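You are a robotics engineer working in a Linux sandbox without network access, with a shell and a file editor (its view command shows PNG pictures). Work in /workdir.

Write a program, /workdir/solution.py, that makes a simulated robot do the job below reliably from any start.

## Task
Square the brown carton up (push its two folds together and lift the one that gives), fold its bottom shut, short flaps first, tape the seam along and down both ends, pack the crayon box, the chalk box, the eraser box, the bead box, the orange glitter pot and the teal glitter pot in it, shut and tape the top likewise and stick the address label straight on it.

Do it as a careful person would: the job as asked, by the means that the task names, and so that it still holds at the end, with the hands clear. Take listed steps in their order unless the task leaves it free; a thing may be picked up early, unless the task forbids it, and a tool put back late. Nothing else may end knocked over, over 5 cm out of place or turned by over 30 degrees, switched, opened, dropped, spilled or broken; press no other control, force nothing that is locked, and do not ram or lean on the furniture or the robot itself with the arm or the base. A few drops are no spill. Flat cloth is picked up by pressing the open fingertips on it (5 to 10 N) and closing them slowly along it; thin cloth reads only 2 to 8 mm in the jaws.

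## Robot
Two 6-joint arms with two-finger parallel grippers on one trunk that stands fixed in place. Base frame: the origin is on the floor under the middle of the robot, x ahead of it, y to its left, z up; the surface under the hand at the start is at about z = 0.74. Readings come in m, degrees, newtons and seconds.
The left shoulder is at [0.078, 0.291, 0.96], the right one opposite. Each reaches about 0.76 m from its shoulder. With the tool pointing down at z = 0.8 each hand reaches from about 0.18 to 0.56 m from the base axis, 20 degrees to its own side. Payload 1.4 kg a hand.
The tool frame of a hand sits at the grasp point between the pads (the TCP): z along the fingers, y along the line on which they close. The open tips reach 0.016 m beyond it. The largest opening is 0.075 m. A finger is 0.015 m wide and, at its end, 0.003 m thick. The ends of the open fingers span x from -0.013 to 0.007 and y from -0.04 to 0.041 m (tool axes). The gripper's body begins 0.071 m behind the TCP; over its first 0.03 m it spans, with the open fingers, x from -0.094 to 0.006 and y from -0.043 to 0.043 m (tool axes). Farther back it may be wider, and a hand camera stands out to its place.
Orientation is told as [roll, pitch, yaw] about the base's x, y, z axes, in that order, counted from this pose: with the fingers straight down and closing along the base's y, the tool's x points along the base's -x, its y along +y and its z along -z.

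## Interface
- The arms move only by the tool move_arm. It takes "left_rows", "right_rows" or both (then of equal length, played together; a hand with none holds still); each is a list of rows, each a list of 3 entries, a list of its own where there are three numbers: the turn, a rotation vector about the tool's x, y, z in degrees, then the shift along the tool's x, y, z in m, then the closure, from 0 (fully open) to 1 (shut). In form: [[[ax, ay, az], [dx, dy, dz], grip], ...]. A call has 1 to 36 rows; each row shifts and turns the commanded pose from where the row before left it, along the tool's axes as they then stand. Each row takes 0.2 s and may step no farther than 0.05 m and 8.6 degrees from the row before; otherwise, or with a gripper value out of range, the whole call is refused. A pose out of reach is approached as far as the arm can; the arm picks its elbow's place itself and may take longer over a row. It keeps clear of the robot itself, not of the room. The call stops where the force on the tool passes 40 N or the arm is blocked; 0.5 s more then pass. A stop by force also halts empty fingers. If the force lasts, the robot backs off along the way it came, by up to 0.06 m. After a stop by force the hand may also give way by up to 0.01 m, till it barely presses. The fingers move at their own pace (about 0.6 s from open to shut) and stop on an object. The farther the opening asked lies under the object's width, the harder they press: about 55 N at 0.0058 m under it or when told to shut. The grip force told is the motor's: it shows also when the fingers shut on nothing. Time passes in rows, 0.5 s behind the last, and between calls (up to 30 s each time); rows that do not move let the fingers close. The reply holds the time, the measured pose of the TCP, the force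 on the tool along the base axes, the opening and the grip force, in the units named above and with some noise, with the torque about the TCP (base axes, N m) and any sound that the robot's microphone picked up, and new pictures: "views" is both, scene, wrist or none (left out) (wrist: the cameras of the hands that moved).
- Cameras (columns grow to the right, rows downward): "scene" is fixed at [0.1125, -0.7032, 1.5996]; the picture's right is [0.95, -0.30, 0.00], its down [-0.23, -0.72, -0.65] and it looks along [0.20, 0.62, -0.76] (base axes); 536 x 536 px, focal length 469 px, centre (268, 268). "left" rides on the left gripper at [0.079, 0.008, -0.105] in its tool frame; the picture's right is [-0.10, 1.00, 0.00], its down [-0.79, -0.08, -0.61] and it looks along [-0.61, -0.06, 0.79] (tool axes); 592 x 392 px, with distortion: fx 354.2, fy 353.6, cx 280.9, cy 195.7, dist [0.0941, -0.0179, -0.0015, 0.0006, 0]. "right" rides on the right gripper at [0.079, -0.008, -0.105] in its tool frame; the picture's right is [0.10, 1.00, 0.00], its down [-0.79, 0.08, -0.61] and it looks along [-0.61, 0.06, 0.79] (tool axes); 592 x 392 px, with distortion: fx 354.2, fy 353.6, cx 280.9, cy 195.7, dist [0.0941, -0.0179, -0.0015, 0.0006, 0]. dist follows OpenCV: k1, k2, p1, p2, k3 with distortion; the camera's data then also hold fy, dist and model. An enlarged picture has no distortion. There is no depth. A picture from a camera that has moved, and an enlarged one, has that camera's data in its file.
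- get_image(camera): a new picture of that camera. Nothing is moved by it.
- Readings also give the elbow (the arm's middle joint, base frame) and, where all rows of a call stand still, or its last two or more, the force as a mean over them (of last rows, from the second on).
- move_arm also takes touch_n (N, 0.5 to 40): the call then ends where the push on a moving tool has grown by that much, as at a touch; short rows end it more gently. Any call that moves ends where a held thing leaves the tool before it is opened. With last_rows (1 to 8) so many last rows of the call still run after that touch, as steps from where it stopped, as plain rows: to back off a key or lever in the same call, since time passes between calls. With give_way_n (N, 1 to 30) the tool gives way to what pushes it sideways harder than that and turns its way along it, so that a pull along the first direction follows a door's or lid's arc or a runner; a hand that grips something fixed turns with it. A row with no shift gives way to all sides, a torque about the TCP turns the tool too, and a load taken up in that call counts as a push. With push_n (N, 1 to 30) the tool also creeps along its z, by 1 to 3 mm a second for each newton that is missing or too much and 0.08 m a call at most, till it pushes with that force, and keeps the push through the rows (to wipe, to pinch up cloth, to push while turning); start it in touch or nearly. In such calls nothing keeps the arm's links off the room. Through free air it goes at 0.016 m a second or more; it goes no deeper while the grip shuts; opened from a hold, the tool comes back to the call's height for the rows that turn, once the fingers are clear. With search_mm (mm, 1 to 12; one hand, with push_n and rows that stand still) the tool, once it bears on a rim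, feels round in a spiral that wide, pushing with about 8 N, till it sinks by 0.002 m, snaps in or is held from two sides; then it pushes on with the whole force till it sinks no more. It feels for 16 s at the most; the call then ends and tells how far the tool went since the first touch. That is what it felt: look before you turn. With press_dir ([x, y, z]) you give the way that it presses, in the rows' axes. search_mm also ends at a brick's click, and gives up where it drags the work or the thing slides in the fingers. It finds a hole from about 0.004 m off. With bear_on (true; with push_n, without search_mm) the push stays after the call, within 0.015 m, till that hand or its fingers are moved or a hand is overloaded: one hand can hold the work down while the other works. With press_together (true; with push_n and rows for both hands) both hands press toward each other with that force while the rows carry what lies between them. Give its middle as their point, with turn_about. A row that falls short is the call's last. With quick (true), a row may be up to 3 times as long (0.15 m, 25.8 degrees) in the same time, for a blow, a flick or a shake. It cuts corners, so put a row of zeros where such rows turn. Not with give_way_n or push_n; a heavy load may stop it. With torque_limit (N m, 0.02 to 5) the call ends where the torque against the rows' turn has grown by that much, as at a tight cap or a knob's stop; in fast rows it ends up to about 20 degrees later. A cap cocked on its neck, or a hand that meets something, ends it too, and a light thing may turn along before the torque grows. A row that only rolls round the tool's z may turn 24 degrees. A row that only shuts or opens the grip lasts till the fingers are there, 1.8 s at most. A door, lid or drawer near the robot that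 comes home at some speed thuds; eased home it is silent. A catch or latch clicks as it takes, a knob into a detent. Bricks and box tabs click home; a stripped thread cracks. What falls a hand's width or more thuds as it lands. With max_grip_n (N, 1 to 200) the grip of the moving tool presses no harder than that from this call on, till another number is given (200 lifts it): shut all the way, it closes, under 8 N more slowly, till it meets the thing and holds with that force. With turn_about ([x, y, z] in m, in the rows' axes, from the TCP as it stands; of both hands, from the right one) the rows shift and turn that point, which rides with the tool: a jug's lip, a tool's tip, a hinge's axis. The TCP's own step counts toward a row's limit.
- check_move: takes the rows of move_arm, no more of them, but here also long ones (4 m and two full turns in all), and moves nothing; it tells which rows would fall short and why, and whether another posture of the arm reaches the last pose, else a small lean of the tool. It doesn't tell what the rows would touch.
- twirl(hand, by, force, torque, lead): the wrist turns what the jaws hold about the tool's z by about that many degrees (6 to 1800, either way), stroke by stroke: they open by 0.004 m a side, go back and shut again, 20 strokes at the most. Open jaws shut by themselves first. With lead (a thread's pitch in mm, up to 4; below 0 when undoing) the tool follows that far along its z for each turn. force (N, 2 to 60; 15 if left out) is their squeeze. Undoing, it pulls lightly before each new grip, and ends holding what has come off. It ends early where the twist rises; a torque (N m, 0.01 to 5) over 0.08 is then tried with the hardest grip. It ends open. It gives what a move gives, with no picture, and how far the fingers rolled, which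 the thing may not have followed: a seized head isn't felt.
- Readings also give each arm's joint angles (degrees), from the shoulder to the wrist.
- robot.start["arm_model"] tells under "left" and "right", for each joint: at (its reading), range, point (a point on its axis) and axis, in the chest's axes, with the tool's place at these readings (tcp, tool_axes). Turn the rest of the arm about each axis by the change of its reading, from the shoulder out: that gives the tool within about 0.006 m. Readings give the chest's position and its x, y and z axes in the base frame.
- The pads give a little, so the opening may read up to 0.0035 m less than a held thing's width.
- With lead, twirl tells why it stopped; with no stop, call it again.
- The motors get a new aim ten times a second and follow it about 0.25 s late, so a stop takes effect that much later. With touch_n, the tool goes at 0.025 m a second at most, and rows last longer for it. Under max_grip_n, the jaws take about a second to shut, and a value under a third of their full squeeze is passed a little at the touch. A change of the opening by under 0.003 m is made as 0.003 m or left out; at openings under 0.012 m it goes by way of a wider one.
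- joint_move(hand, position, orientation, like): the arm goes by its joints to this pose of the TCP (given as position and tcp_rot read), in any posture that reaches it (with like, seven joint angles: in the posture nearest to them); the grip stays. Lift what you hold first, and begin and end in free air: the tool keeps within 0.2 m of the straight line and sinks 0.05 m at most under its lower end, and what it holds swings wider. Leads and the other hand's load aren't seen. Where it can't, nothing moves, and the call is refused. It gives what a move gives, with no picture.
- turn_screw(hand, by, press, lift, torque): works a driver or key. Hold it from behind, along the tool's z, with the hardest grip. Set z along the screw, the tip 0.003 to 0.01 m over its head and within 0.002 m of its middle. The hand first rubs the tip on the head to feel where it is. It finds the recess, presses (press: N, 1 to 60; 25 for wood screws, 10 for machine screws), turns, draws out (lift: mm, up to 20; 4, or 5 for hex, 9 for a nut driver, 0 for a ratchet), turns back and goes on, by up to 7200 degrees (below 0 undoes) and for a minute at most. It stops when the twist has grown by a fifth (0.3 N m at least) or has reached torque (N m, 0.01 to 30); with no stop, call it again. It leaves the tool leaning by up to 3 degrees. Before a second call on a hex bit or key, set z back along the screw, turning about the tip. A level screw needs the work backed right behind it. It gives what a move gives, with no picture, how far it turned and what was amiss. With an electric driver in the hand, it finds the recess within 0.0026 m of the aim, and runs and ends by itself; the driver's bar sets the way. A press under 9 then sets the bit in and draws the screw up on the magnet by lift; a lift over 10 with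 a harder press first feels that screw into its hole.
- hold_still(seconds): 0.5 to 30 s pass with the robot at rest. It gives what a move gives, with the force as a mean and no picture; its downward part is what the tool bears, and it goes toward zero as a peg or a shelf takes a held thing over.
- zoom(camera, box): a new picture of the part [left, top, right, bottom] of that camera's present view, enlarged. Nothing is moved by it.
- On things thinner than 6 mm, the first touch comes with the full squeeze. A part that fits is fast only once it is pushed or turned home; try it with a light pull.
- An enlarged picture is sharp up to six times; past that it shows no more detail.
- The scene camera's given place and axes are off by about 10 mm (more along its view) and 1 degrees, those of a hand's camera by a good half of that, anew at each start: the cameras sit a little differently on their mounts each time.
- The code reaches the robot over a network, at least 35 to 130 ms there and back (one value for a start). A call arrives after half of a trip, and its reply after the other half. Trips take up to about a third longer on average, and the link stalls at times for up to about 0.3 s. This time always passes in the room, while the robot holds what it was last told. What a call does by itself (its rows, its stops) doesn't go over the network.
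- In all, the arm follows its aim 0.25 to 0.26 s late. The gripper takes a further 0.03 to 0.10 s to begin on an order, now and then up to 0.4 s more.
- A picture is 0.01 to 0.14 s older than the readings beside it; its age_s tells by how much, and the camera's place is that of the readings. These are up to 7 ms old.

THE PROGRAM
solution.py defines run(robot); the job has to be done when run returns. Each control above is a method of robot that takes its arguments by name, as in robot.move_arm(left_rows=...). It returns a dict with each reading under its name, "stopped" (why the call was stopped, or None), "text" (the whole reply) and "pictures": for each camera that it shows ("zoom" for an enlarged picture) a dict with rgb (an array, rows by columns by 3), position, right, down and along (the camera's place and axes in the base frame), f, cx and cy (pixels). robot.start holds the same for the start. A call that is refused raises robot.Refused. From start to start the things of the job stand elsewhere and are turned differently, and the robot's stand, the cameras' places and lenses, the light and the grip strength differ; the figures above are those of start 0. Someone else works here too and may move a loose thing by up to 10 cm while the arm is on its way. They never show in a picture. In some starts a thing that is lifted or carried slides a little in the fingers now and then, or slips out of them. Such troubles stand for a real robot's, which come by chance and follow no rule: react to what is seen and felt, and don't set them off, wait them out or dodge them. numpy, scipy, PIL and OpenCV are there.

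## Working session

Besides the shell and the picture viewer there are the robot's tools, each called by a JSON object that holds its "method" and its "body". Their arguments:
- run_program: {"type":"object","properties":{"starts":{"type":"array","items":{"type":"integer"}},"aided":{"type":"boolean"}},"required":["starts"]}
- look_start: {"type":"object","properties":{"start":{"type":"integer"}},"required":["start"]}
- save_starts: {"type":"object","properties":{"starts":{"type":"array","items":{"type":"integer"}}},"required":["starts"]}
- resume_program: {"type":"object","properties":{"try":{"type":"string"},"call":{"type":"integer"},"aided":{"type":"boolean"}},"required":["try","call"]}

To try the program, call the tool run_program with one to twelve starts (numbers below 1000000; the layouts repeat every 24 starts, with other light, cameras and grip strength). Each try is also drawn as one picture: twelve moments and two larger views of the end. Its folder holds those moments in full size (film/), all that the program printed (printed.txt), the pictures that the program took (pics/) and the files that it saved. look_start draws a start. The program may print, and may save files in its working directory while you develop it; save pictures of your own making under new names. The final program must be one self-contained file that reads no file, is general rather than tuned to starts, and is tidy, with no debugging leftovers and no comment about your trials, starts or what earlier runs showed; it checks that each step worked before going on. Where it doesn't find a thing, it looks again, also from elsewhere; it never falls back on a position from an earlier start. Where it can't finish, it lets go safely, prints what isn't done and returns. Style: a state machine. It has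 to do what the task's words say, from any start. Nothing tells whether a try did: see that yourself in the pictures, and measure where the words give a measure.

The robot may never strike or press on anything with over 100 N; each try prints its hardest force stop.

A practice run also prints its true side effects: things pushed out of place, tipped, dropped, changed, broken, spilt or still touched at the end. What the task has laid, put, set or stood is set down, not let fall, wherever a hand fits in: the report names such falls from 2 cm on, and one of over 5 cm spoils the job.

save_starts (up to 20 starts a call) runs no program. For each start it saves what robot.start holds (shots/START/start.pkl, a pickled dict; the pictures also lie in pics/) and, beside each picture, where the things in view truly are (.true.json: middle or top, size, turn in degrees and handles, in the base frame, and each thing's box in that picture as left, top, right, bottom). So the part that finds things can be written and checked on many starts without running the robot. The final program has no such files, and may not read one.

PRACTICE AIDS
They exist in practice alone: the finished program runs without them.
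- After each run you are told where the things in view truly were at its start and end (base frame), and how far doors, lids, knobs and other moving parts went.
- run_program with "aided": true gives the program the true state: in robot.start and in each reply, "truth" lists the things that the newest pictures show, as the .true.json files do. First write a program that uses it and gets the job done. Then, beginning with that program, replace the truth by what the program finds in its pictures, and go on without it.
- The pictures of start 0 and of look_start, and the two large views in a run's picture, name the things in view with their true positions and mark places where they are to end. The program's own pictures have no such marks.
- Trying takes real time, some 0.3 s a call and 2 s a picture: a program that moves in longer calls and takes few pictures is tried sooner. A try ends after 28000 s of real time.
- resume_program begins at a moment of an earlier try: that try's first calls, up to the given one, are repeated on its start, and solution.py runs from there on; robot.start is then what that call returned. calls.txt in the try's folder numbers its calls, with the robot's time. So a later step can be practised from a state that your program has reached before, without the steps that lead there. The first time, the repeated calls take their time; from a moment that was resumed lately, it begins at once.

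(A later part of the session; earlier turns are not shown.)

```bash
cd /workdir && for n in 224 232 235; do echo "-- $n"; grep -B22 "TROUBLE fold" runs/148_start$n/log.txt | grep -v "attitude\|bear " | tail -9 | cut -c1-215; done; echo "-- 221"; awk '/== fold/{c++} c>=1&&c<=3' runs/148_start221/log.txt | grep -v "attitude\|bear " | cut -c1-215 | head -60
```

```text
-- 224
#267 t465 above l (420,24,921) e(-2,-1,2) r(-1,0,0) f(-1,1,-3) w2 F8 L(10,6,-10) | r (542,-62,955) e(1,1,0) r(0,0,0) f(-2,-1,2) w0 F3 L(-20,-23,17)
#269 on l (-82,38,60) e(-2,-2,1) r1 f(-1,0,-3) w3 | r (74,45,67) e(6,6,4) r3 f(-1,-1,-5) w0 T(463,-54,861) -36  Kb:75 Lb:88 Rb:89 Kw:93 Lw:87 Rw:87 in (460,-52,901) -36.0
#271 out l (-130,31,61) e(0,0,-2) r0 f(-3,-1,1) w20 | r (74,77,63) e(5,6,0) r2 f(-1,-1,-5) w0 T(442,-66,861) -44  Kb:62 Lb:87 Rb:89 Kw:92 Lw:88 Rw:88 in (439,-64,901) -43.0
#272 t469 flat l (369,47,922) e(0,1,-1) r(0,0,0) f(-3,1,1) w20 F5 L(-10,9,1) | r (550,-61,925) e(8,1,13) r(0,-3,0) f(1,1,-9) w0 F8 L(-4,9,-10)
#274 pinned l (-131,32,61) e(-1,1,-1) r0 f(-3,-1,1) w20 | r (76,81,63) e(7,9,12) r4 f(0,1,-15) w0 T(442,-66,861) -44  Kb:63 Lb:87 Rb:89 Kw:92 Lw:88 Rw:88 in (439,-64,901) -43.0
   #279 carton (452,-65,861) -43 th90 (90,90,6,90) o0.89 c1.52 s0.80 |  Kb:64 Fb:6 Lb:87 Rb:89 Kw:92 Rw:88 in (439,-64,901) -43.0
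#279 t478 trouble l (362,-73,1014) e(0,-1,1) r(0,0,0) f(2,-1,-1) w45 F6 L(16,-18,-9) | r (552,-59,923) e(11,3,11) r(0,-4,0) f(0,1,-14) w0 F14 L(-5,9,-10)
   #280 trouble T(442,-66,861) -44  Kb:64 Fb:6 Lb:87 Rb:89 Kw:92 Rw:88 in (439,-64,901) -43.0
TROUBLE fold the left flap has slipped from under the finger @fold:3092>right_flap:1756
-- 232
#361 t596 above l (437,17,920) e(-2,-2,0) r(0,0,-1) f(-1,1,-4) w2 F8 L(10,9,-10) | r (563,-70,961) e(4,2,6) r(0,-1,0) f(0,0,0) w0 F2 L(2,-21,-5)
#363 on l (-86,31,58) e(0,-4,-1) r1 f(-1,1,-4) w2 | r (70,44,66) e(5,5,3) r2 f(0,0,-6) w0 T(484,-61,861) -39  Kb:76 Lb:88 Rb:89 Kw:93 Lw:87 Rw:87 in (482,-59,901) -38.0
#365 out l (-132,24,58) e(0,1,-5) r1 f(-4,-3,2) w21 | r (69,73,63) e(3,5,0) r1 f(0,0,-6) w0 T(465,-71,861) -47  Kb:64 Lb:87 Rb:89 Kw:93 Lw:87 Rw:87 in (463,-68,901) -46.0
#366 t601 flat l (392,43,919) e(1,2,-4) r(1,0,0) f(-5,1,1) w21 F6 L(-10,9,-10) | r (568,-69,923) e(7,2,11) r(1,-2,0) f(0,1,-8) w0 F11 L(-7,9,-10)
#368 pinned l (-133,25,58) e(-1,2,-4) r1 f(-4,-3,1) w21 | r (70,77,63) e(5,7,11) r3 f(0,1,-14) w0 T(465,-71,861) -47  Kb:65 Fb:4 Lb:87 Rb:89 Kw:92 Lw:88 in (463,-68,901) -46.0
   #373 carton (470,-71,861) -46 th90 (90,90,4,90) o0.87 c1.68 s0.65 |  Kb:66 Fb:4 Lb:87 Rb:89 Kw:92 Lw:88 in (463,-68,901) -46.0
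#373 t609 trouble l (379,-77,1011) e(-1,0,-2) r(0,0,0) f(0,-1,0) w44 F5 L(10,-19,-12) | r (569,-69,923) e(9,2,11) r(0,-3,0) f(0,1,-14) w0 F12 L(-7,9,-10)
   #374 trouble T(465,-71,861) -47  Kb:67 Fb:4 Lb:87 Rb:89 Kw:92 Lw:88
TROUBLE fold the left flap has slipped from under the finger @fold:3092>right_flap:1756
-- 235
#335 t557 above l (436,15,919) e(-1,-3,0) r(0,0,0) f(-1,1,-4) w3 F6 L(10,9,-10) | r (559,-73,952) e(-1,0,-2) r(0,0,0) f(0,1,-1) w0 F6 L(3,-23,9)
#337 on l (-92,29,57) e(1,-3,-1) r1 f(-2,0,-4) w3 | r (60,41,65) e(-1,6,2) r1 f(0,0,-6) w0 T(490,-64,861) -38  Kb:77 Lb:88 Rb:89 Kw:93 Lw:87 Rw:87 in (488,-62,901) -37.0
#339 out l (-134,19,58) e(0,0,-4) r1 f(-3,-1,2) w19 | r (63,68,62) e(-2,6,-1) r1 f(0,0,-5) w0 T(469,-72,861) -45  Kb:67 Lb:87 Rb:89 Kw:92 Lw:88 Rw:88 in (467,-69,901) -45.0
#340 t562 flat l (389,38,919) e(0,1,-4) r(1,0,0) f(-2,1,2) w19 F5 L(-10,9,-9) | r (565,-67,922) e(5,5,10) r(1,-2,0) f(1,1,-8) w0 F14 L(-3,9,-10)
#342 pinned l (-135,20,58) e(-1,1,-4) r1 f(-2,-1,2) w19 | r (63,72,60) e(-2,8,9) r2 f(0,1,-14) w0 T(469,-72,861) -46  Kb:73 Fb:4 Lb:88 Rb:89 Kw:92 Lw:88 Rw:88 in (467,-69,901) -45.0
   #348 carton (473,-72,861) -44 th90 (90,90,7,90) o0.92 c1.74 s0.75 |  Kb:75 Lb:88 Rb:89 Kw:92 Rw:88 in (467,-69,901) -45.0
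#348 t572 trouble l (383,-78,1009) e(1,-1,-4) r(0,0,0) f(-2,4,4) w44 F3 L(-17,1,-2) | r (564,-67,920) e(4,6,8) r(0,-2,0) f(0,0,-14) w0 F15 L(-3,9,-10)
   #349 trouble T(470,-71,861) -46  Kb:75 Lb:88 Rb:89 Kw:92 Rw:88 in (467,-69,901) -45.0
TROUBLE fold the left flap has slipped from under the finger @fold:3092>right_flap:1756
-- 221
== fold #214 t408 wall 535
  stance F (0.01, 18, -15) (21,18,18,18,18,16,16,15)
  stance N (0.015, 12, -5) (28,27,26,24,22,17,17,17)
  hold left L (-0.09, 64, -1) (33,30,28,25,22,16,13)
  hold left R (0.08, -56, 1) (43,44,38,31,26,33,39)
#225 near r (-82,18,54) e(-14,-6,0) r5 f(2,3,-11) w0 T(477,-52,861) -36  Lb:72 Rb:60 Kw:93 Lw:87 in (474,-50,901) -34.0
   #231 carton (481,-49,861) -34 th90 (74,64,1,-2) o0.85 c1.52 s0.66 |  Lb:72 Rb:60 Kw:93 Lw:87 in (474,-50,901) -34.0
#233 fork l (-70,81,49) e(4,0,8) r2 f(7,0,-10) w35 | r (-74,16,40) e(-1,-9,-14) r4 f(1,1,-4) w0 T(481,-56,861) -35  Lb:102 Rb:60 Kw:93 Lw:87 in (479,-53,901) -34.0
#235 off l (-71,81,47) e(3,0,7) r2 f(6,0,-10) w35 | r (-111,31,90) e(2,-4,-6) r2 f(-1,3,0) w0 T(481,-56,861) -36  Lb:102 Kw:93 Lw:87 in (479,-53,901) -34.0
#246 toe l (-70,80,47) e(3,0,6) r2 f(6,0,-9) w35 | r (-46,41,50) e(5,-1,6) r1 f(-1,1,-6) w0 T(481,-56,861) -35  Lb:104 Rb:98 Kw:93 Lw:87 in (478,-53,901) -34.0
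#248 foot l (-94,82,92) e(1,0,0) r1 f(-12,0,7) w35 | r (-46,41,35) e(11,-1,-8) r1 f(-2,2,-6) w0 T(481,-55,861) -35  Lb:101 Rb:111 Kw:92 Lw:88 in (478,-53,901) -34.0
   #250 carton (484,-52,861) -34 th90 (90,90,1,-3) o0.90 c1.58 s0.88 |  Lb:101 Rb:111 Kw:92 Lw:88 in (478,-53,901) -34.0
#255 68 l (-91,37,61) e(1,-1,3) r2 f(-2,-1,-4) w2 | r (-19,42,138) e(2,2,0) r0 f(1,0,2) w0 T(482,-56,861) -35  Kb:74 Lb:88 Rb:89 Kw:93 Lw:87 in (479,-54,901) -34.0
   #257 carton (485,-54,861) -35 th90 (90,90,1,65) o0.90 c1.64 s1.16 |  Kb:74 Lb:88 Rb:89 Kw:93 Lw:87 in (479,-54,901) -34.0
#261 t484 above l (428,26,922) e(-1,0,2) r(0,0,0) f(-1,1,-5) w2 F9 L(10,8,-10) | r (554,-62,958) e(2,0,3) r(0,-1,0) f(-1,0,1) w0 F4 L(-6,-8,-1)
#263 on l (-91,37,60) e(-1,-1,1) r1 f(-1,0,-5) w2 | r (62,42,67) e(0,5,4) r2 f(0,0,-6) w0 T(480,-57,861) -35  Kb:76 Lb:88 Rb:89 Kw:93 Lw:87 Rw:87 in (477,-54,901) -34.0
#265 out l (-134,28,53) e(0,1,-10) r2 f(-4,-2,1) w21 | r (64,72,65) e(-1,4,2) r2 f(0,0,-5) w0 T(458,-67,861) -43  Kb:61 Lb:86 Rb:89 Kw:92 Lw:88 Rw:88 in (456,-65,901) -43.0
#266 t489 flat l (379,46,915) e(0,3,-8) r(1,1,0) f(-4,1,1) w21 F4 L(-10,9,1) | r (558,-55,924) e(5,6,12) r(2,-2,1) f(1,1,-8) w0 F10 L(1,9,-10)
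#268 pinned l (-135,29,54) e(-2,2,-8) r2 f(-4,-2,1) w21 | r (64,77,60) e(-1,8,9) r3 f(0,1,-14) w0 T(458,-67,861) -43  Kb:70 Lb:88 Rb:89 Kw:92 Lw:88 Rw:88 in (456,-65,901) -43.0
   #274 carton (465,-63,861) -44 th90 (90,90,5,90) o0.94 c1.65 s0.92 |  Kb:70 Fb:5 Lb:88 Rb:89 Kw:92 Rw:88 in (456,-65,901) -43.0
#274 t498 trouble l (377,-70,1010) e(0,0,-3) r(0,0,0) f(3,-1,-2) w44 F2 L(10,9,-14) | r (557,-55,921) e(4,6,9) r(2,-2,1) f(0,0,-14) w0 F14 L(1,9,-9)
   #275 trouble T(458,-67,861) -44  Kb:70 Fb:5 Lb:88 Rb:89 Kw:92 Rw:88 in (456,-65,901) -43.0
TROUBLE fold the left flap has slipped from under the finger @fold:3092>right_flap:1756
== review #280 t518 wall 701
   #289 carton (462,-66,861) -41 th89 (80,92,2,43) o0.93 c1.73 s2.85 |  Kb:42 Lb:84 Rb:88 Kw:92 Lw:88 in (454,-68,901) -40.0
== centre #289 t539 wall 728
== fold #289 t539 wall 728
  stance F (-0.005, 18, -15) (4,6,7,6,5,4,2,2)
  stance N (0.0, 3, -5) (15,14,14,15,14,11,11,11)
  hold left L (-0.09, 64, -1) (-14,24,24,24,23,16,13)
  hold left R (0.08, -56, 1) (43,44,39,32,28,34,40)
#297 68 l (-88,39,61) e(1,0,2) r1 f(-3,-1,-4) w2 T(456,-70,861) -42  Kb:74 Lb:88 Rb:89 Kw:93 Lw:87 in (454,-67,901) -41.0
   #299 carton (458,-66,861) -40 th90 (90,90,2,65) o0.93 c1.63 s1.28 |  Kb:74 Lb:88 Rb:89 Kw:93 Lw:87 in (454,-67,901) -41.0
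#303 t580 above l (415,18,922) e(-1,0,2) r(0,0,0) f(-2,1,-5) w2 F9 L(10,9,-10) | r (525,-82,953) e(1,-1,-1) r(0,0,0) f(-1,0,1) w0 F8 L(9,-13,10)
#305 on l (-88,38,59) e(-1,0,1) r2 f(-2,0,-5) w2 | r (56,25,68) e(-4,-11,5) r2 f(1,3,-8) w0 T(455,-68,861) -41  Kb:76 Lb:88 Rb:89 Kw:93 Lw:87 Rw:87 in (453,-66,901) -41.0
#307 out l (-141,21,58) e(1,0,-4) r1 f(-4,-2,2) w20 | r (55,24,63) e(-5,-11,0) r2 f(0,2,-6) w0 T(455,-68,861) -41  Kb:80 Lb:89 Rb:90 Kw:93 Lw:87 Rw:87 in (453,-66,901) -40.0
#308 t585 flat l (363,42,920) e(1,0,-3) r(1,0,0) f(-4,1,2) w20 F5 L(-10,9,-8) | r (512,-87,913) e(-13,-7,1) r(-1,2,0) f(2,2,-9) w0 F9 L(3,9,-10)
#310 pinned l (-142,21,59) e(0,0,-3) r1 f(-4,-2,2) w20 | r (56,23,52) e(-5,-12,1) r2 f(0,3,-16) w0 T(456,-67,861) -41  Kb:90 Lb:90 Rb:90 Kw:93 Lw:87 Rw:87 in (453,-65,901) -40.0
   #316 carton (461,-65,861) -42 th90 (90,90,2,90) o0.94 c1.68 s0.81 |  Kb:90 Lb:90 Rb:90 Kw:93 Rw:87 in (453,-65,901) -40.0
#318 leaned l (-75,-18,113) e(2,0,-5) r1 f(-8,2,4) w45 | r (55,27,52) e(-5,-7,1) r1 f(0,2,-15) w0 T(457,-64,861) -42  Kb:90 Fb:30 Lb:90 Rb:90 Kw:92 Lw:88 Rw:88 in (455,-63,901) -42.0
   #323 carton (461,-63,861) -41 th90 (90,90,32,90) o0.86 c1.48 s0.65 |  Kb:90 Fb:30 Lb:90 Rb:90 Kw:92 Lw:88 Rw:88 in (455,-63,901) -42.0
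#325 both l (-57,-9,71) e(12,-19,22) r7 f(5,2,-19) w70 | r (56,27,52) e(-5,-6,1) r1 f(0,2,-15) w0 T(458,-64,861) -42  Kb:90 Fb:52 Lb:90 Rb:90 Kw:92 Lw:88 Rw:88 in (456,-62,901) -42.0
   #332 carton (463,-62,861) -42 th90 (90,90,29,90) o0.86 c1.49 s0.68 |  Kb:90 Fb:30 Lb:90 Rb:90 Kw:92 Lw:88 Rw:88 in (456,-62,901) -42.0
#334 both l (-55,-7,72) e(13,-21,23) r7 f(6,2,-19) w70 | r (56,27,52) e(-5,-5,1) r1 f(0,2,-15) w0 T(458,-64,861) -42  Kb:90 Fb:51 Lb:90 Rb:90 Kw:92 Lw:88 Rw:88 in (456,-62,901) -42.0
   #338 carton (462,-62,861) -41 th90 (90,90,32,90) o0.85 c1.50 s0.65 |  Kb:90 Fb:30 Lb:90 Rb:90 Kw:92 Lw:88 Rw:88 in (456,-62,901) -42.0
#340 both l (-57,-10,72) e(12,-21,23) r7 f(6,2,-19) w70 | r (56,27,52) e(-5,-5,1) r1 f(0,2,-15) w0 T(458,-63,861) -42  Kb:90 Fb:50 Lb:90 Rb:90 Kw:92 Lw:88 Rw:88 in (456,-62,901) -42.0
#341 t657 trouble l (396,-33,988) e(1,-1,-2) r(0,0,0) f(-6,6,5) w70 F3 L(-10,-9,10) | r (518,-80,913) e(-7,0,1) r(0,1,0) f(1,1,-15) w0 F14 L(3,9,-9)
   #342 trouble T(459,-63,861) -42  Kb:90 Fb:50 Lb:90 Rb:90 Kw:92 Lw:88 Rw:88 in (457,-61,901) -42.0
TROUBLE fold the last flap does not go down @fold:3092>right_flap:1759>hold_shut:1665
== review #348 t674 wall 927
   #357 carton (467,-60,861) -41 th90 (83,87,28,54) o0.92 c1.76 s2.90 |  Kb:53 Fb:29 Lb:88 Rb:89 Kw:92 Lw:88 in (460,-62,901) -40.0
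== centre #357 t695 wall 949
== fold #357 t695 wall 949
  stance F (0.02, 9, -5) (4,-4,-4,-7,-7,-6,-6,-9)
  stance N (0.005, 9, 10) (5,7,6,6,4,1,-1,-4)
  hold left L (-0.09, 64, -1) (-2,17,19,19,19,16,12)
  hold left R (0.08, -56, 1) (44,37,37,33,28,35,41)
#364 68 l (-88,38,60) e(1,-1,2) r0 f(-2,0,-6) w2 T(462,-64,861) -41  Kb:75 Fb:29 Lb:88 Rb:89 Kw:92 Lw:88 in (460,-63,901) -41.0
   #366 carton (465,-60,861) -41 th90 (90,90,28,70) o0.91 c1.65 s1.30 |  Kb:75 Fb:29 Lb:88 Rb:89 Kw:92 Lw:88 in (460,-63,901) -41.0
#369 t730 above l (420,23,921) e(-1,-1,2) r(0,-1,0) f(-1,1,-6) w2 F9 L(10,9,-10) | r (530,-76,954) e(0,0,0) r(0,0,0) f(0,0,3) w0 F9 L(-23,9,-17)
```

```bash
cd /workdir && wc -l src/*.py
```

```text
   160 src/a_head.py
   248 src/b_arm.py
   163 src/c_cam.py
   463 src/d_body.py
   172 src/e_flat.py
    72 src/f_carton.py
   241 src/g1_square.py
   242 src/g2_flaps.py
   184 src/g3_tape.py
    32 src/g4_turn.py
   194 src/g5_pack.py
   176 src/g6_label.py
   455 src/g7_see.py
   485 src/h_job.py
  3287 total
```

```bash
cd /workdir && cat src/g2_flaps.py
```

```text
# ---------------------------------------------------------------- folding flaps
#
# The empty carton is so light that a push from the side tips or drags it. So a flap is either pinched
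# and turned, or pressed from above with the slanted edge of the shut fingers (the claw).

Key = namedtuple("Key", "angle lean width radius centred aside", defaults=(False, 0.0))
TOE, BALL, ARCH, HEEL = vec((-.0105, 0, .016), (-.025, 0, -.012), (-.064, 0, -.043), (-.091, 0, -.052))
SPAN = .07, -62, 1
STANCES = [(y / 1000, skew, swing) for y in range(-20, 21, 5) for skew in range(0, 25, 3) for swing in range(-15, 11, 5)]


def astride(carton, side, hold, key):
    """The tool pose whose outer fingertip lies on a flap at the key's angle, or whose jaws are centred on it.

    A hold is the place along the hinge, the hand's skew along the hinge and which way round it is."""
    along, skew, flip = hold
    R = carton.flap_frame(side, 1, key.lean).R
    point = carton.flap_frame(side, 1, key.angle) @ vec(-SKIN, along + key.aside, key.radius)
    return tip_at(point + R[:, 0] * (SKIN if key.centred else max(key.width / 2, SKIN)),
                  R @ axes(vec(0, sin(skew), -cos(skew)), y=flip * X))


def holds(low, high):
    return [(along / 100, skew, flip) for along in range(low, high + 1) for skew in range(-64, 65, 4) for flip in (1, -1)]


def clear_of(angle, width=.045):
    return Key(angle, angle, width, .09, True)


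def pinch_keys(start, *angles, radius=.045):
    return [clear_of(start), Key(start, start, .045, radius, True)] + [Key(a, a, 0, radius) for a in angles]


def best_hold(body, hand, side, keys, cartons, options, partners=(None,)):
    """The hold with the most room for all keys, and its poses. The last carton and partner go on to the end."""
    cartons, partners = (list(given) + [given[-1]] * len(keys) for given in (cartons, partners))
    rooms = np.transpose([body.ease(hand, stack([astride(carton, side, hold, key) for hold in options]),
                                    [TABLE_TOP] + carton.flaps_up(side), width=key.width, partner=partner)
                          for key, carton, partner in zip(keys, cartons, partners)])
    best = np.argmin(crowding(rooms) + [.2 * abs(skew) + 200 * abs(along) for along, skew, _ in options])
    log("  hold", hand, "NFRL"[side], options[best], ints(rooms[best]))
    return options[best], [astride(carton, side, options[best], key) for key, carton in zip(keys, cartons)]


def claw(carton, side, stance, angle, radius, part, tilt):
    """The tool pose that lays a part of the claw on a short flap, the toe toward the near end."""
    y, skew, swing = stance
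    point = carton.flap_frame(side, 1, angle) @ vec(-SKIN, 0, radius) + y * carton.pose.R[:, 1]
    skew = skew + 170 * max(point[2] - carton.hinge(side).p[2], 0) + .25 * (40 - tilt)
    R = carton.pose.R @ rot(Z, swing) @ rot(X, skew) @ pointing(180, tilt, 180)
    return Pose(point - R @ part, R)


def far_keys(start, *ends):
    return ([(start, FLAP + .02, ARCH, 40)] + [(a, FLAP, ARCH, 40) for a in np.linspace(start, max(68, start + 6), 4)]
            + [(angle, radius, HEEL, 40) for angle, radius in ends])


def near_keys(start):
    return ([(start, FLAP + .02, BALL, 30)] + [(a, FLAP, BALL, 30) for a in np.linspace(start, max(45, start + 6), 4)]
            + [(max(62, start + 12), .05, TOE, 30), (74, .052, TOE, 27), (83, .052, TOE, 24)])


def best_stance(body, carton, side, keys, obstacles, liking=lambda stance: 0):
    ways = [[claw(carton, side, stance, *key) for key in keys] for stance in STANCES]
    rooms = body.ease("right", stack([pose for way in ways for pose in way]), obstacles, width=0).reshape(len(ways), -1)
    best = np.argmin(crowding(rooms) + [liking(o) + .5 * o[1] + .3 * abs(o[2]) for o in STANCES])
    log("  stance", "NF"[side], STANCES[best], ints(rooms[best]))
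    return STANCES[best], ways[best]


def press_flap(body, carton, side, keys, way):
    """Lead the claw from above a short flap down onto it, mostly downward so that the table holds the carton."""
    def force(angle, radius, part, _):
        lean = np.interp(angle, (60, 92), (13, 5)) if part is TOE else np.clip(90 - angle, 0, 15)
        size = (.003 * angle + .06) / radius if part is TOE else min(3 / sin(max(angle, 0) + lean), 7)
        return size * (sin(lean) * carton.hinge(side).R[:, 0] - cos(lean) * Z)

    body.right.presses_at = (BALL + 2 * TOE) / 3 if side == NEAR else ARCH
    body.approach("right", way[0], 1, 0)
    body.move(right=way[1], speed=.06)
    body.bear("right", [(pose, force(*key)) for pose, key in zip(way[2:], keys[2:])], vec(.15, .15, 1))


def lean_far_flap(body, carton, shapes=()):
    """Pinch the far flap and lean it in.

    With shapes, the left hand pinches the left flap, and both hands first lead the tube through these."""
    count, cartons = len(shapes), [carton, carton, *shapes]
    keys = pinch_keys(carton.upper[FAR], *[0] * count, 25, 55) + [Key(28, 28, .045, .045, True), clear_of(28)]
    _, right = best_hold(body, "right", FAR, keys, cartons, holds(-4, 4))
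    body.approach("right", right[0], closure(.045), 0)
    body.move(right=[right[1], 1, 1, 1, 1], speed=.08)
    if shapes:
        partners = body.right.angles(stack([right[1], *right[1:]]))
        keys = pinch_keys(carton.upper[LEFT], *[0] * (count + 3), radius=.057) + [clear_of(0)]
        _, left = best_hold(body, "left", LEFT, keys, cartons, holds(-9, -5), partners)
        body.approach("left", left[0], closure(.045), 0)
        body.move(left=[left[1], 1, 1, 1, 1], speed=.08); dbg("both")
        body.move(left[2:2 + count], right[2:2 + count], speed=.06, spin=20); dbg("squared")
    body.move(right=[(right[-4], -1.5 * Z), right[-3], (right[-2], FREE)] + [closure(.045)] * 3 + [right[-1]], speed=.08, spin=30)
    if shapes:
        body.move(left=[closure(.045)] * 3 + [left[-1]], speed=.08)


def truing_shapes(carton, goal):
    """The tube on its way to the goal: sheared beyond square, the more the more it has sprung back, and then square."""
    beyond = np.clip(90 + 2.2 * (90 - carton.corner), 60, 126)
    opening = [goal._replace(pose=carton.pose.toward(goal.pose, part), corner=carton.corner + part * (90 - carton.corner))
               for part in (1 / 3, 2 / 3)]
    return opening + [goal._replace(pose=goal.pose.turned(rot(Z, .7 * (90 - corner)), goal.pose.p), corner=corner)
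                      for corner in (90, (90 + beyond) / 2, beyond, (90 + beyond) / 2, 90)]


def crease_far_flap(body, carton):
    """Bend the far flap so far in that it stays between the long ones and keeps the tube square."""
    keys = far_keys(carton.upper[FAR], (90, .05), (108, .05))
    stance, way = best_stance(body, carton, FAR, keys, carton.flaps_up(FAR))
    press_flap(body, carton, FAR, keys, way)
    body.move(right=[(claw(carton, FAR, stance, 75, .05, HEEL, 40), FREE), way[2], way[0]], speed=.1)


def spanning(carton, start):
    """Poses and forces of open jaws that press the right flap down from this angle and end on both long flaps."""
    keys = (start - 10, .06, 0), (start + 8, .06, 2), (start / 2 + 45, .058, 4), (78, .054, 4), (90, .05, 4)
    return [(astride(carton, RIGHT, SPAN, Key(angle, 0, .07, radius)), force * carton.flap_frame(RIGHT, 1, angle).R[:, 0])
            for angle, radius, force in keys]


def hold_shut(body, eyes, carton):
    """Press the right flap down and hold both long flaps with the left hand's open jaws."""
    for _ in range(3):
        body.approach("left", spanning(carton, 30)[0][0].shifted(.025 * Z), closure(.07), 0)
        carton = eyes.glance(carton, "left", bend=(0, 0, 10, 0))
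        if carton.upper[RIGHT] < 15:
            break
        way = spanning(carton, np.clip(carton.upper[RIGHT], 20, 45))
        body.move(left=[*way, -14 * Z], speed=.06); dbg("both")
        if norm(body.left.lag) < .02 and body.left.lag[2] < .012:
            body.things["carton"] = carton._replace(upper=SHUT)
            return body.things["carton"]
        body.move(left=[(pose, FREE) for pose, _ in way[::-2]] + [way[0][0].shifted(.025 * Z)], speed=.1)
    raise Trouble("the last flap does not go down")


class Folding:
    """The plan for shutting the upper flaps, and its steps."""

    def __init__(self, body, eyes, carton):
        self.body, self.eyes, self.carton = body, eyes, carton
        shorts_down, one_down = self.shut(NEAR, FAR), self.shut(NEAR, FAR, LEFT)
        longs = [carton.flap(LEFT), carton.flap(RIGHT)]
        self.foot_keys = far_keys(min(carton.upper[FAR], 56), (90, .046), (96, .045), (97, .052))
        stance, self.foot = best_stance(body, carton, FAR, self.foot_keys, longs, lambda o: 4000 * o[0] - 2 * o[2])
        self.lift = [claw(carton, FAR, stance, *key, 40)
                     for key in ((80, .05, HEEL), (45, FLAP, ARCH), (25, FLAP + .035, ARCH))]
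        self.toe_keys = near_keys(min(carton.upper[NEAR], 50))
        _, self.toe = best_stance(body, carton, NEAR, self.toe_keys, longs, lambda o: 4000 * o[0])
        q = body.right.angles(stack([self.toe[-1], self.foot[-1], self.lift[-1]]))

        start = min(carton.upper[LEFT], 52)
        pinned, away = (75, Key(75, 75, .02, .05, True, -.035)) if carton.lower == OPEN else (69, clear_of(69, .02))
        keys = pinch_keys(start, *np.maximum((15, 33, 52, pinned), start)) + [away]
        hold, self.turn = best_hold(body, "left", LEFT, keys, [shorts_down], holds(-9, -7), q[[0, 1, 1, 1, 2]])
        self.fork = [astride(carton, LEFT, (along,) + hold[1:], Key(0, 0, .035, radius, True))
                     for along, radius in ((-.078, .05), (-.07, .012), (-.068, -.006))]

        start = min(carton.upper[RIGHT], 45)
        keys = pinch_keys(start, *np.maximum((20, 45, 68), start)) + [Key(38, 38, .03, .045, True), clear_of(38)]
        _, self.lean = best_hold(body, "left", RIGHT, keys, [one_down], [(.08, skew, 1) for skew in (-64, -60, -56)])
        span, body.right.presses_at = [pose for pose, _ in spanning(carton, 30)], TIP
        partners = body.left.angles(stack([*self.turn[5:], *self.lean[::2], span[0].shifted(.025 * Z), span[0], span[-1]]))
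        pin = [carton.on_flap(LEFT, angle, radius, .06) for angle, radius in ((pinned, .048), (90, .044))]
        R = body.attitude("right", [pin[0] + .03 * Z, *pin], [carton.flap(RIGHT, 1, angle) for angle in (0, 20, 45)],
                          [[carton.flap(LEFT, 1, angle)] for angle in (pinned - 9, pinned - 5, 90)], partners, 600, -13 * Z)
        self.pin, self.pinned = [tip_at(point, R) for point in pin], pinned

    def shut(self, *sides):
        return self.carton.folded(sides, 90)

    def follow(self, guess, **doubt):
        """See where the carton has slid to, and take the plan along."""
        pose = self.eyes.glance(guess, "left", **doubt).pose
        shift, self.carton = pose @ self.carton.pose.inverse(), self.carton._replace(pose=pose)
        for poses in (self.foot, self.lift, self.turn, self.fork, self.lean, self.pin):
            poses[:] = [shift @ pose for pose in poses]

    def short_flaps(self):
        """The right claw folds the near flap, a left finger takes it over, and the claw then stands on both."""
        body = self.body
        press_flap(body, self.carton, NEAR, self.toe_keys, self.toe); dbg("near")
        body.things["carton"] = self.shut(NEAR)
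        body.approach("left", self.turn[0], closure(.035), 0)
        self.follow(self.shut(NEAR), bend=(10, 0, 0, 4))
        body.move([self.fork[0], (self.fork[1], -1 * Z), (self.fork[2], -5 * Z)], speed=.06); dbg("fork")
        body.move(right=[(self.toe[-2].shifted(.012 * Z), FREE), self.toe[3]], speed=.1); dbg("off")
        press_flap(body, self.carton, FAR, self.foot_keys[:-1], self.foot[:-1]); dbg("toe")
        body.right.presses_at = (TOE + HEEL) / 2
        body.move((self.turn[1], FREE), (self.foot[-1], -5 * Z), speed=.08); dbg("foot")
        if body.right.lag[2] > .014:
            raise Trouble("the short flaps do not go down")
        self.follow(self.shut(NEAR, FAR), bend=(0, 0, 0, 4))

    def left_flap(self):
        """The left hand turns the left flap over the short ones, and a right fingertip pins it."""
        body, footed = self.body, self.body.right.force.any()
        if not footed:
            body.approach("left", self.turn[0], closure(.035), 0)
        body.move(left=[self.turn[1], 1, 1, 1, 1, self.turn[2], (self.turn[3], -4 * Z)], speed=.05, spin=25)
        if not body.left.pinching:
            raise Trouble("the left flap is not between the jaws")
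        if footed:
            body.move(right=[(pose, FREE) for pose in self.lift], speed=.08, spin=25)
        body.bear("left", [(pose, -6 * Z) for pose in self.turn[4:6]], vec(.5, .5, 1)); dbg("68")
        if norm(body.left.lag) > .018 or not body.left.pinching:
            raise Trouble("the left flap does not turn")
        self.follow(self.shut(NEAR, FAR).folded([LEFT], self.pinned), bend=(0, 0, 0, 4))
        body.right.presses_at = TIP
        body.approach("right", self.pin[0].shifted(.03 * Z), 1, 0); arms("above")
        body.move(right=(self.pin[0], -6 * Z), speed=.06); dbg("on")
        body.move(left=[(closure(.02), FREE)] * 2 + [self.turn[6], drawn_back(self.turn[6], .02)], speed=.08); dbg("out")
        body.move(right=(self.pin[1], -6 * Z), speed=.04); arms("flat")
        body.move(right=-13 * Z); dbg("pinned")
        body.things["carton"] = self.shut(NEAR, FAR, LEFT)
        if abs(body.right.lag[2]) > .012:
            raise Trouble("the left flap does not go down")

    def right_flap(self):
        """The left hand leans the right flap in, presses it down and holds both long flaps with its open jaws."""
        body, lean = self.body, self.lean
        body.approach("left", lean[0].shifted(.015 * Z), closure(.045), 0)
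        self.follow(self.shut(NEAR, FAR, LEFT), bend=(0, 0, 5, 0))
        if norm(body.right.tip - self.pin[1] @ TIP) > .028:
            raise Trouble("the left flap has slipped from under the finger")
        body.move(left=[*lean[:2], 1, 1, 1, 1, *lean[2:6], *[closure(.045)] * 3, lean[6]], speed=.08, spin=30); dbg("leaned")
        body.things["carton"] = self.shut(NEAR, FAR, LEFT).folded([RIGHT], 32)
        carton = hold_shut(body, self.eyes, body.things["carton"])
        body.move(right=[FREE, body.right.aimed.shifted(.04 * Z)], speed=.1)
        return carton
```

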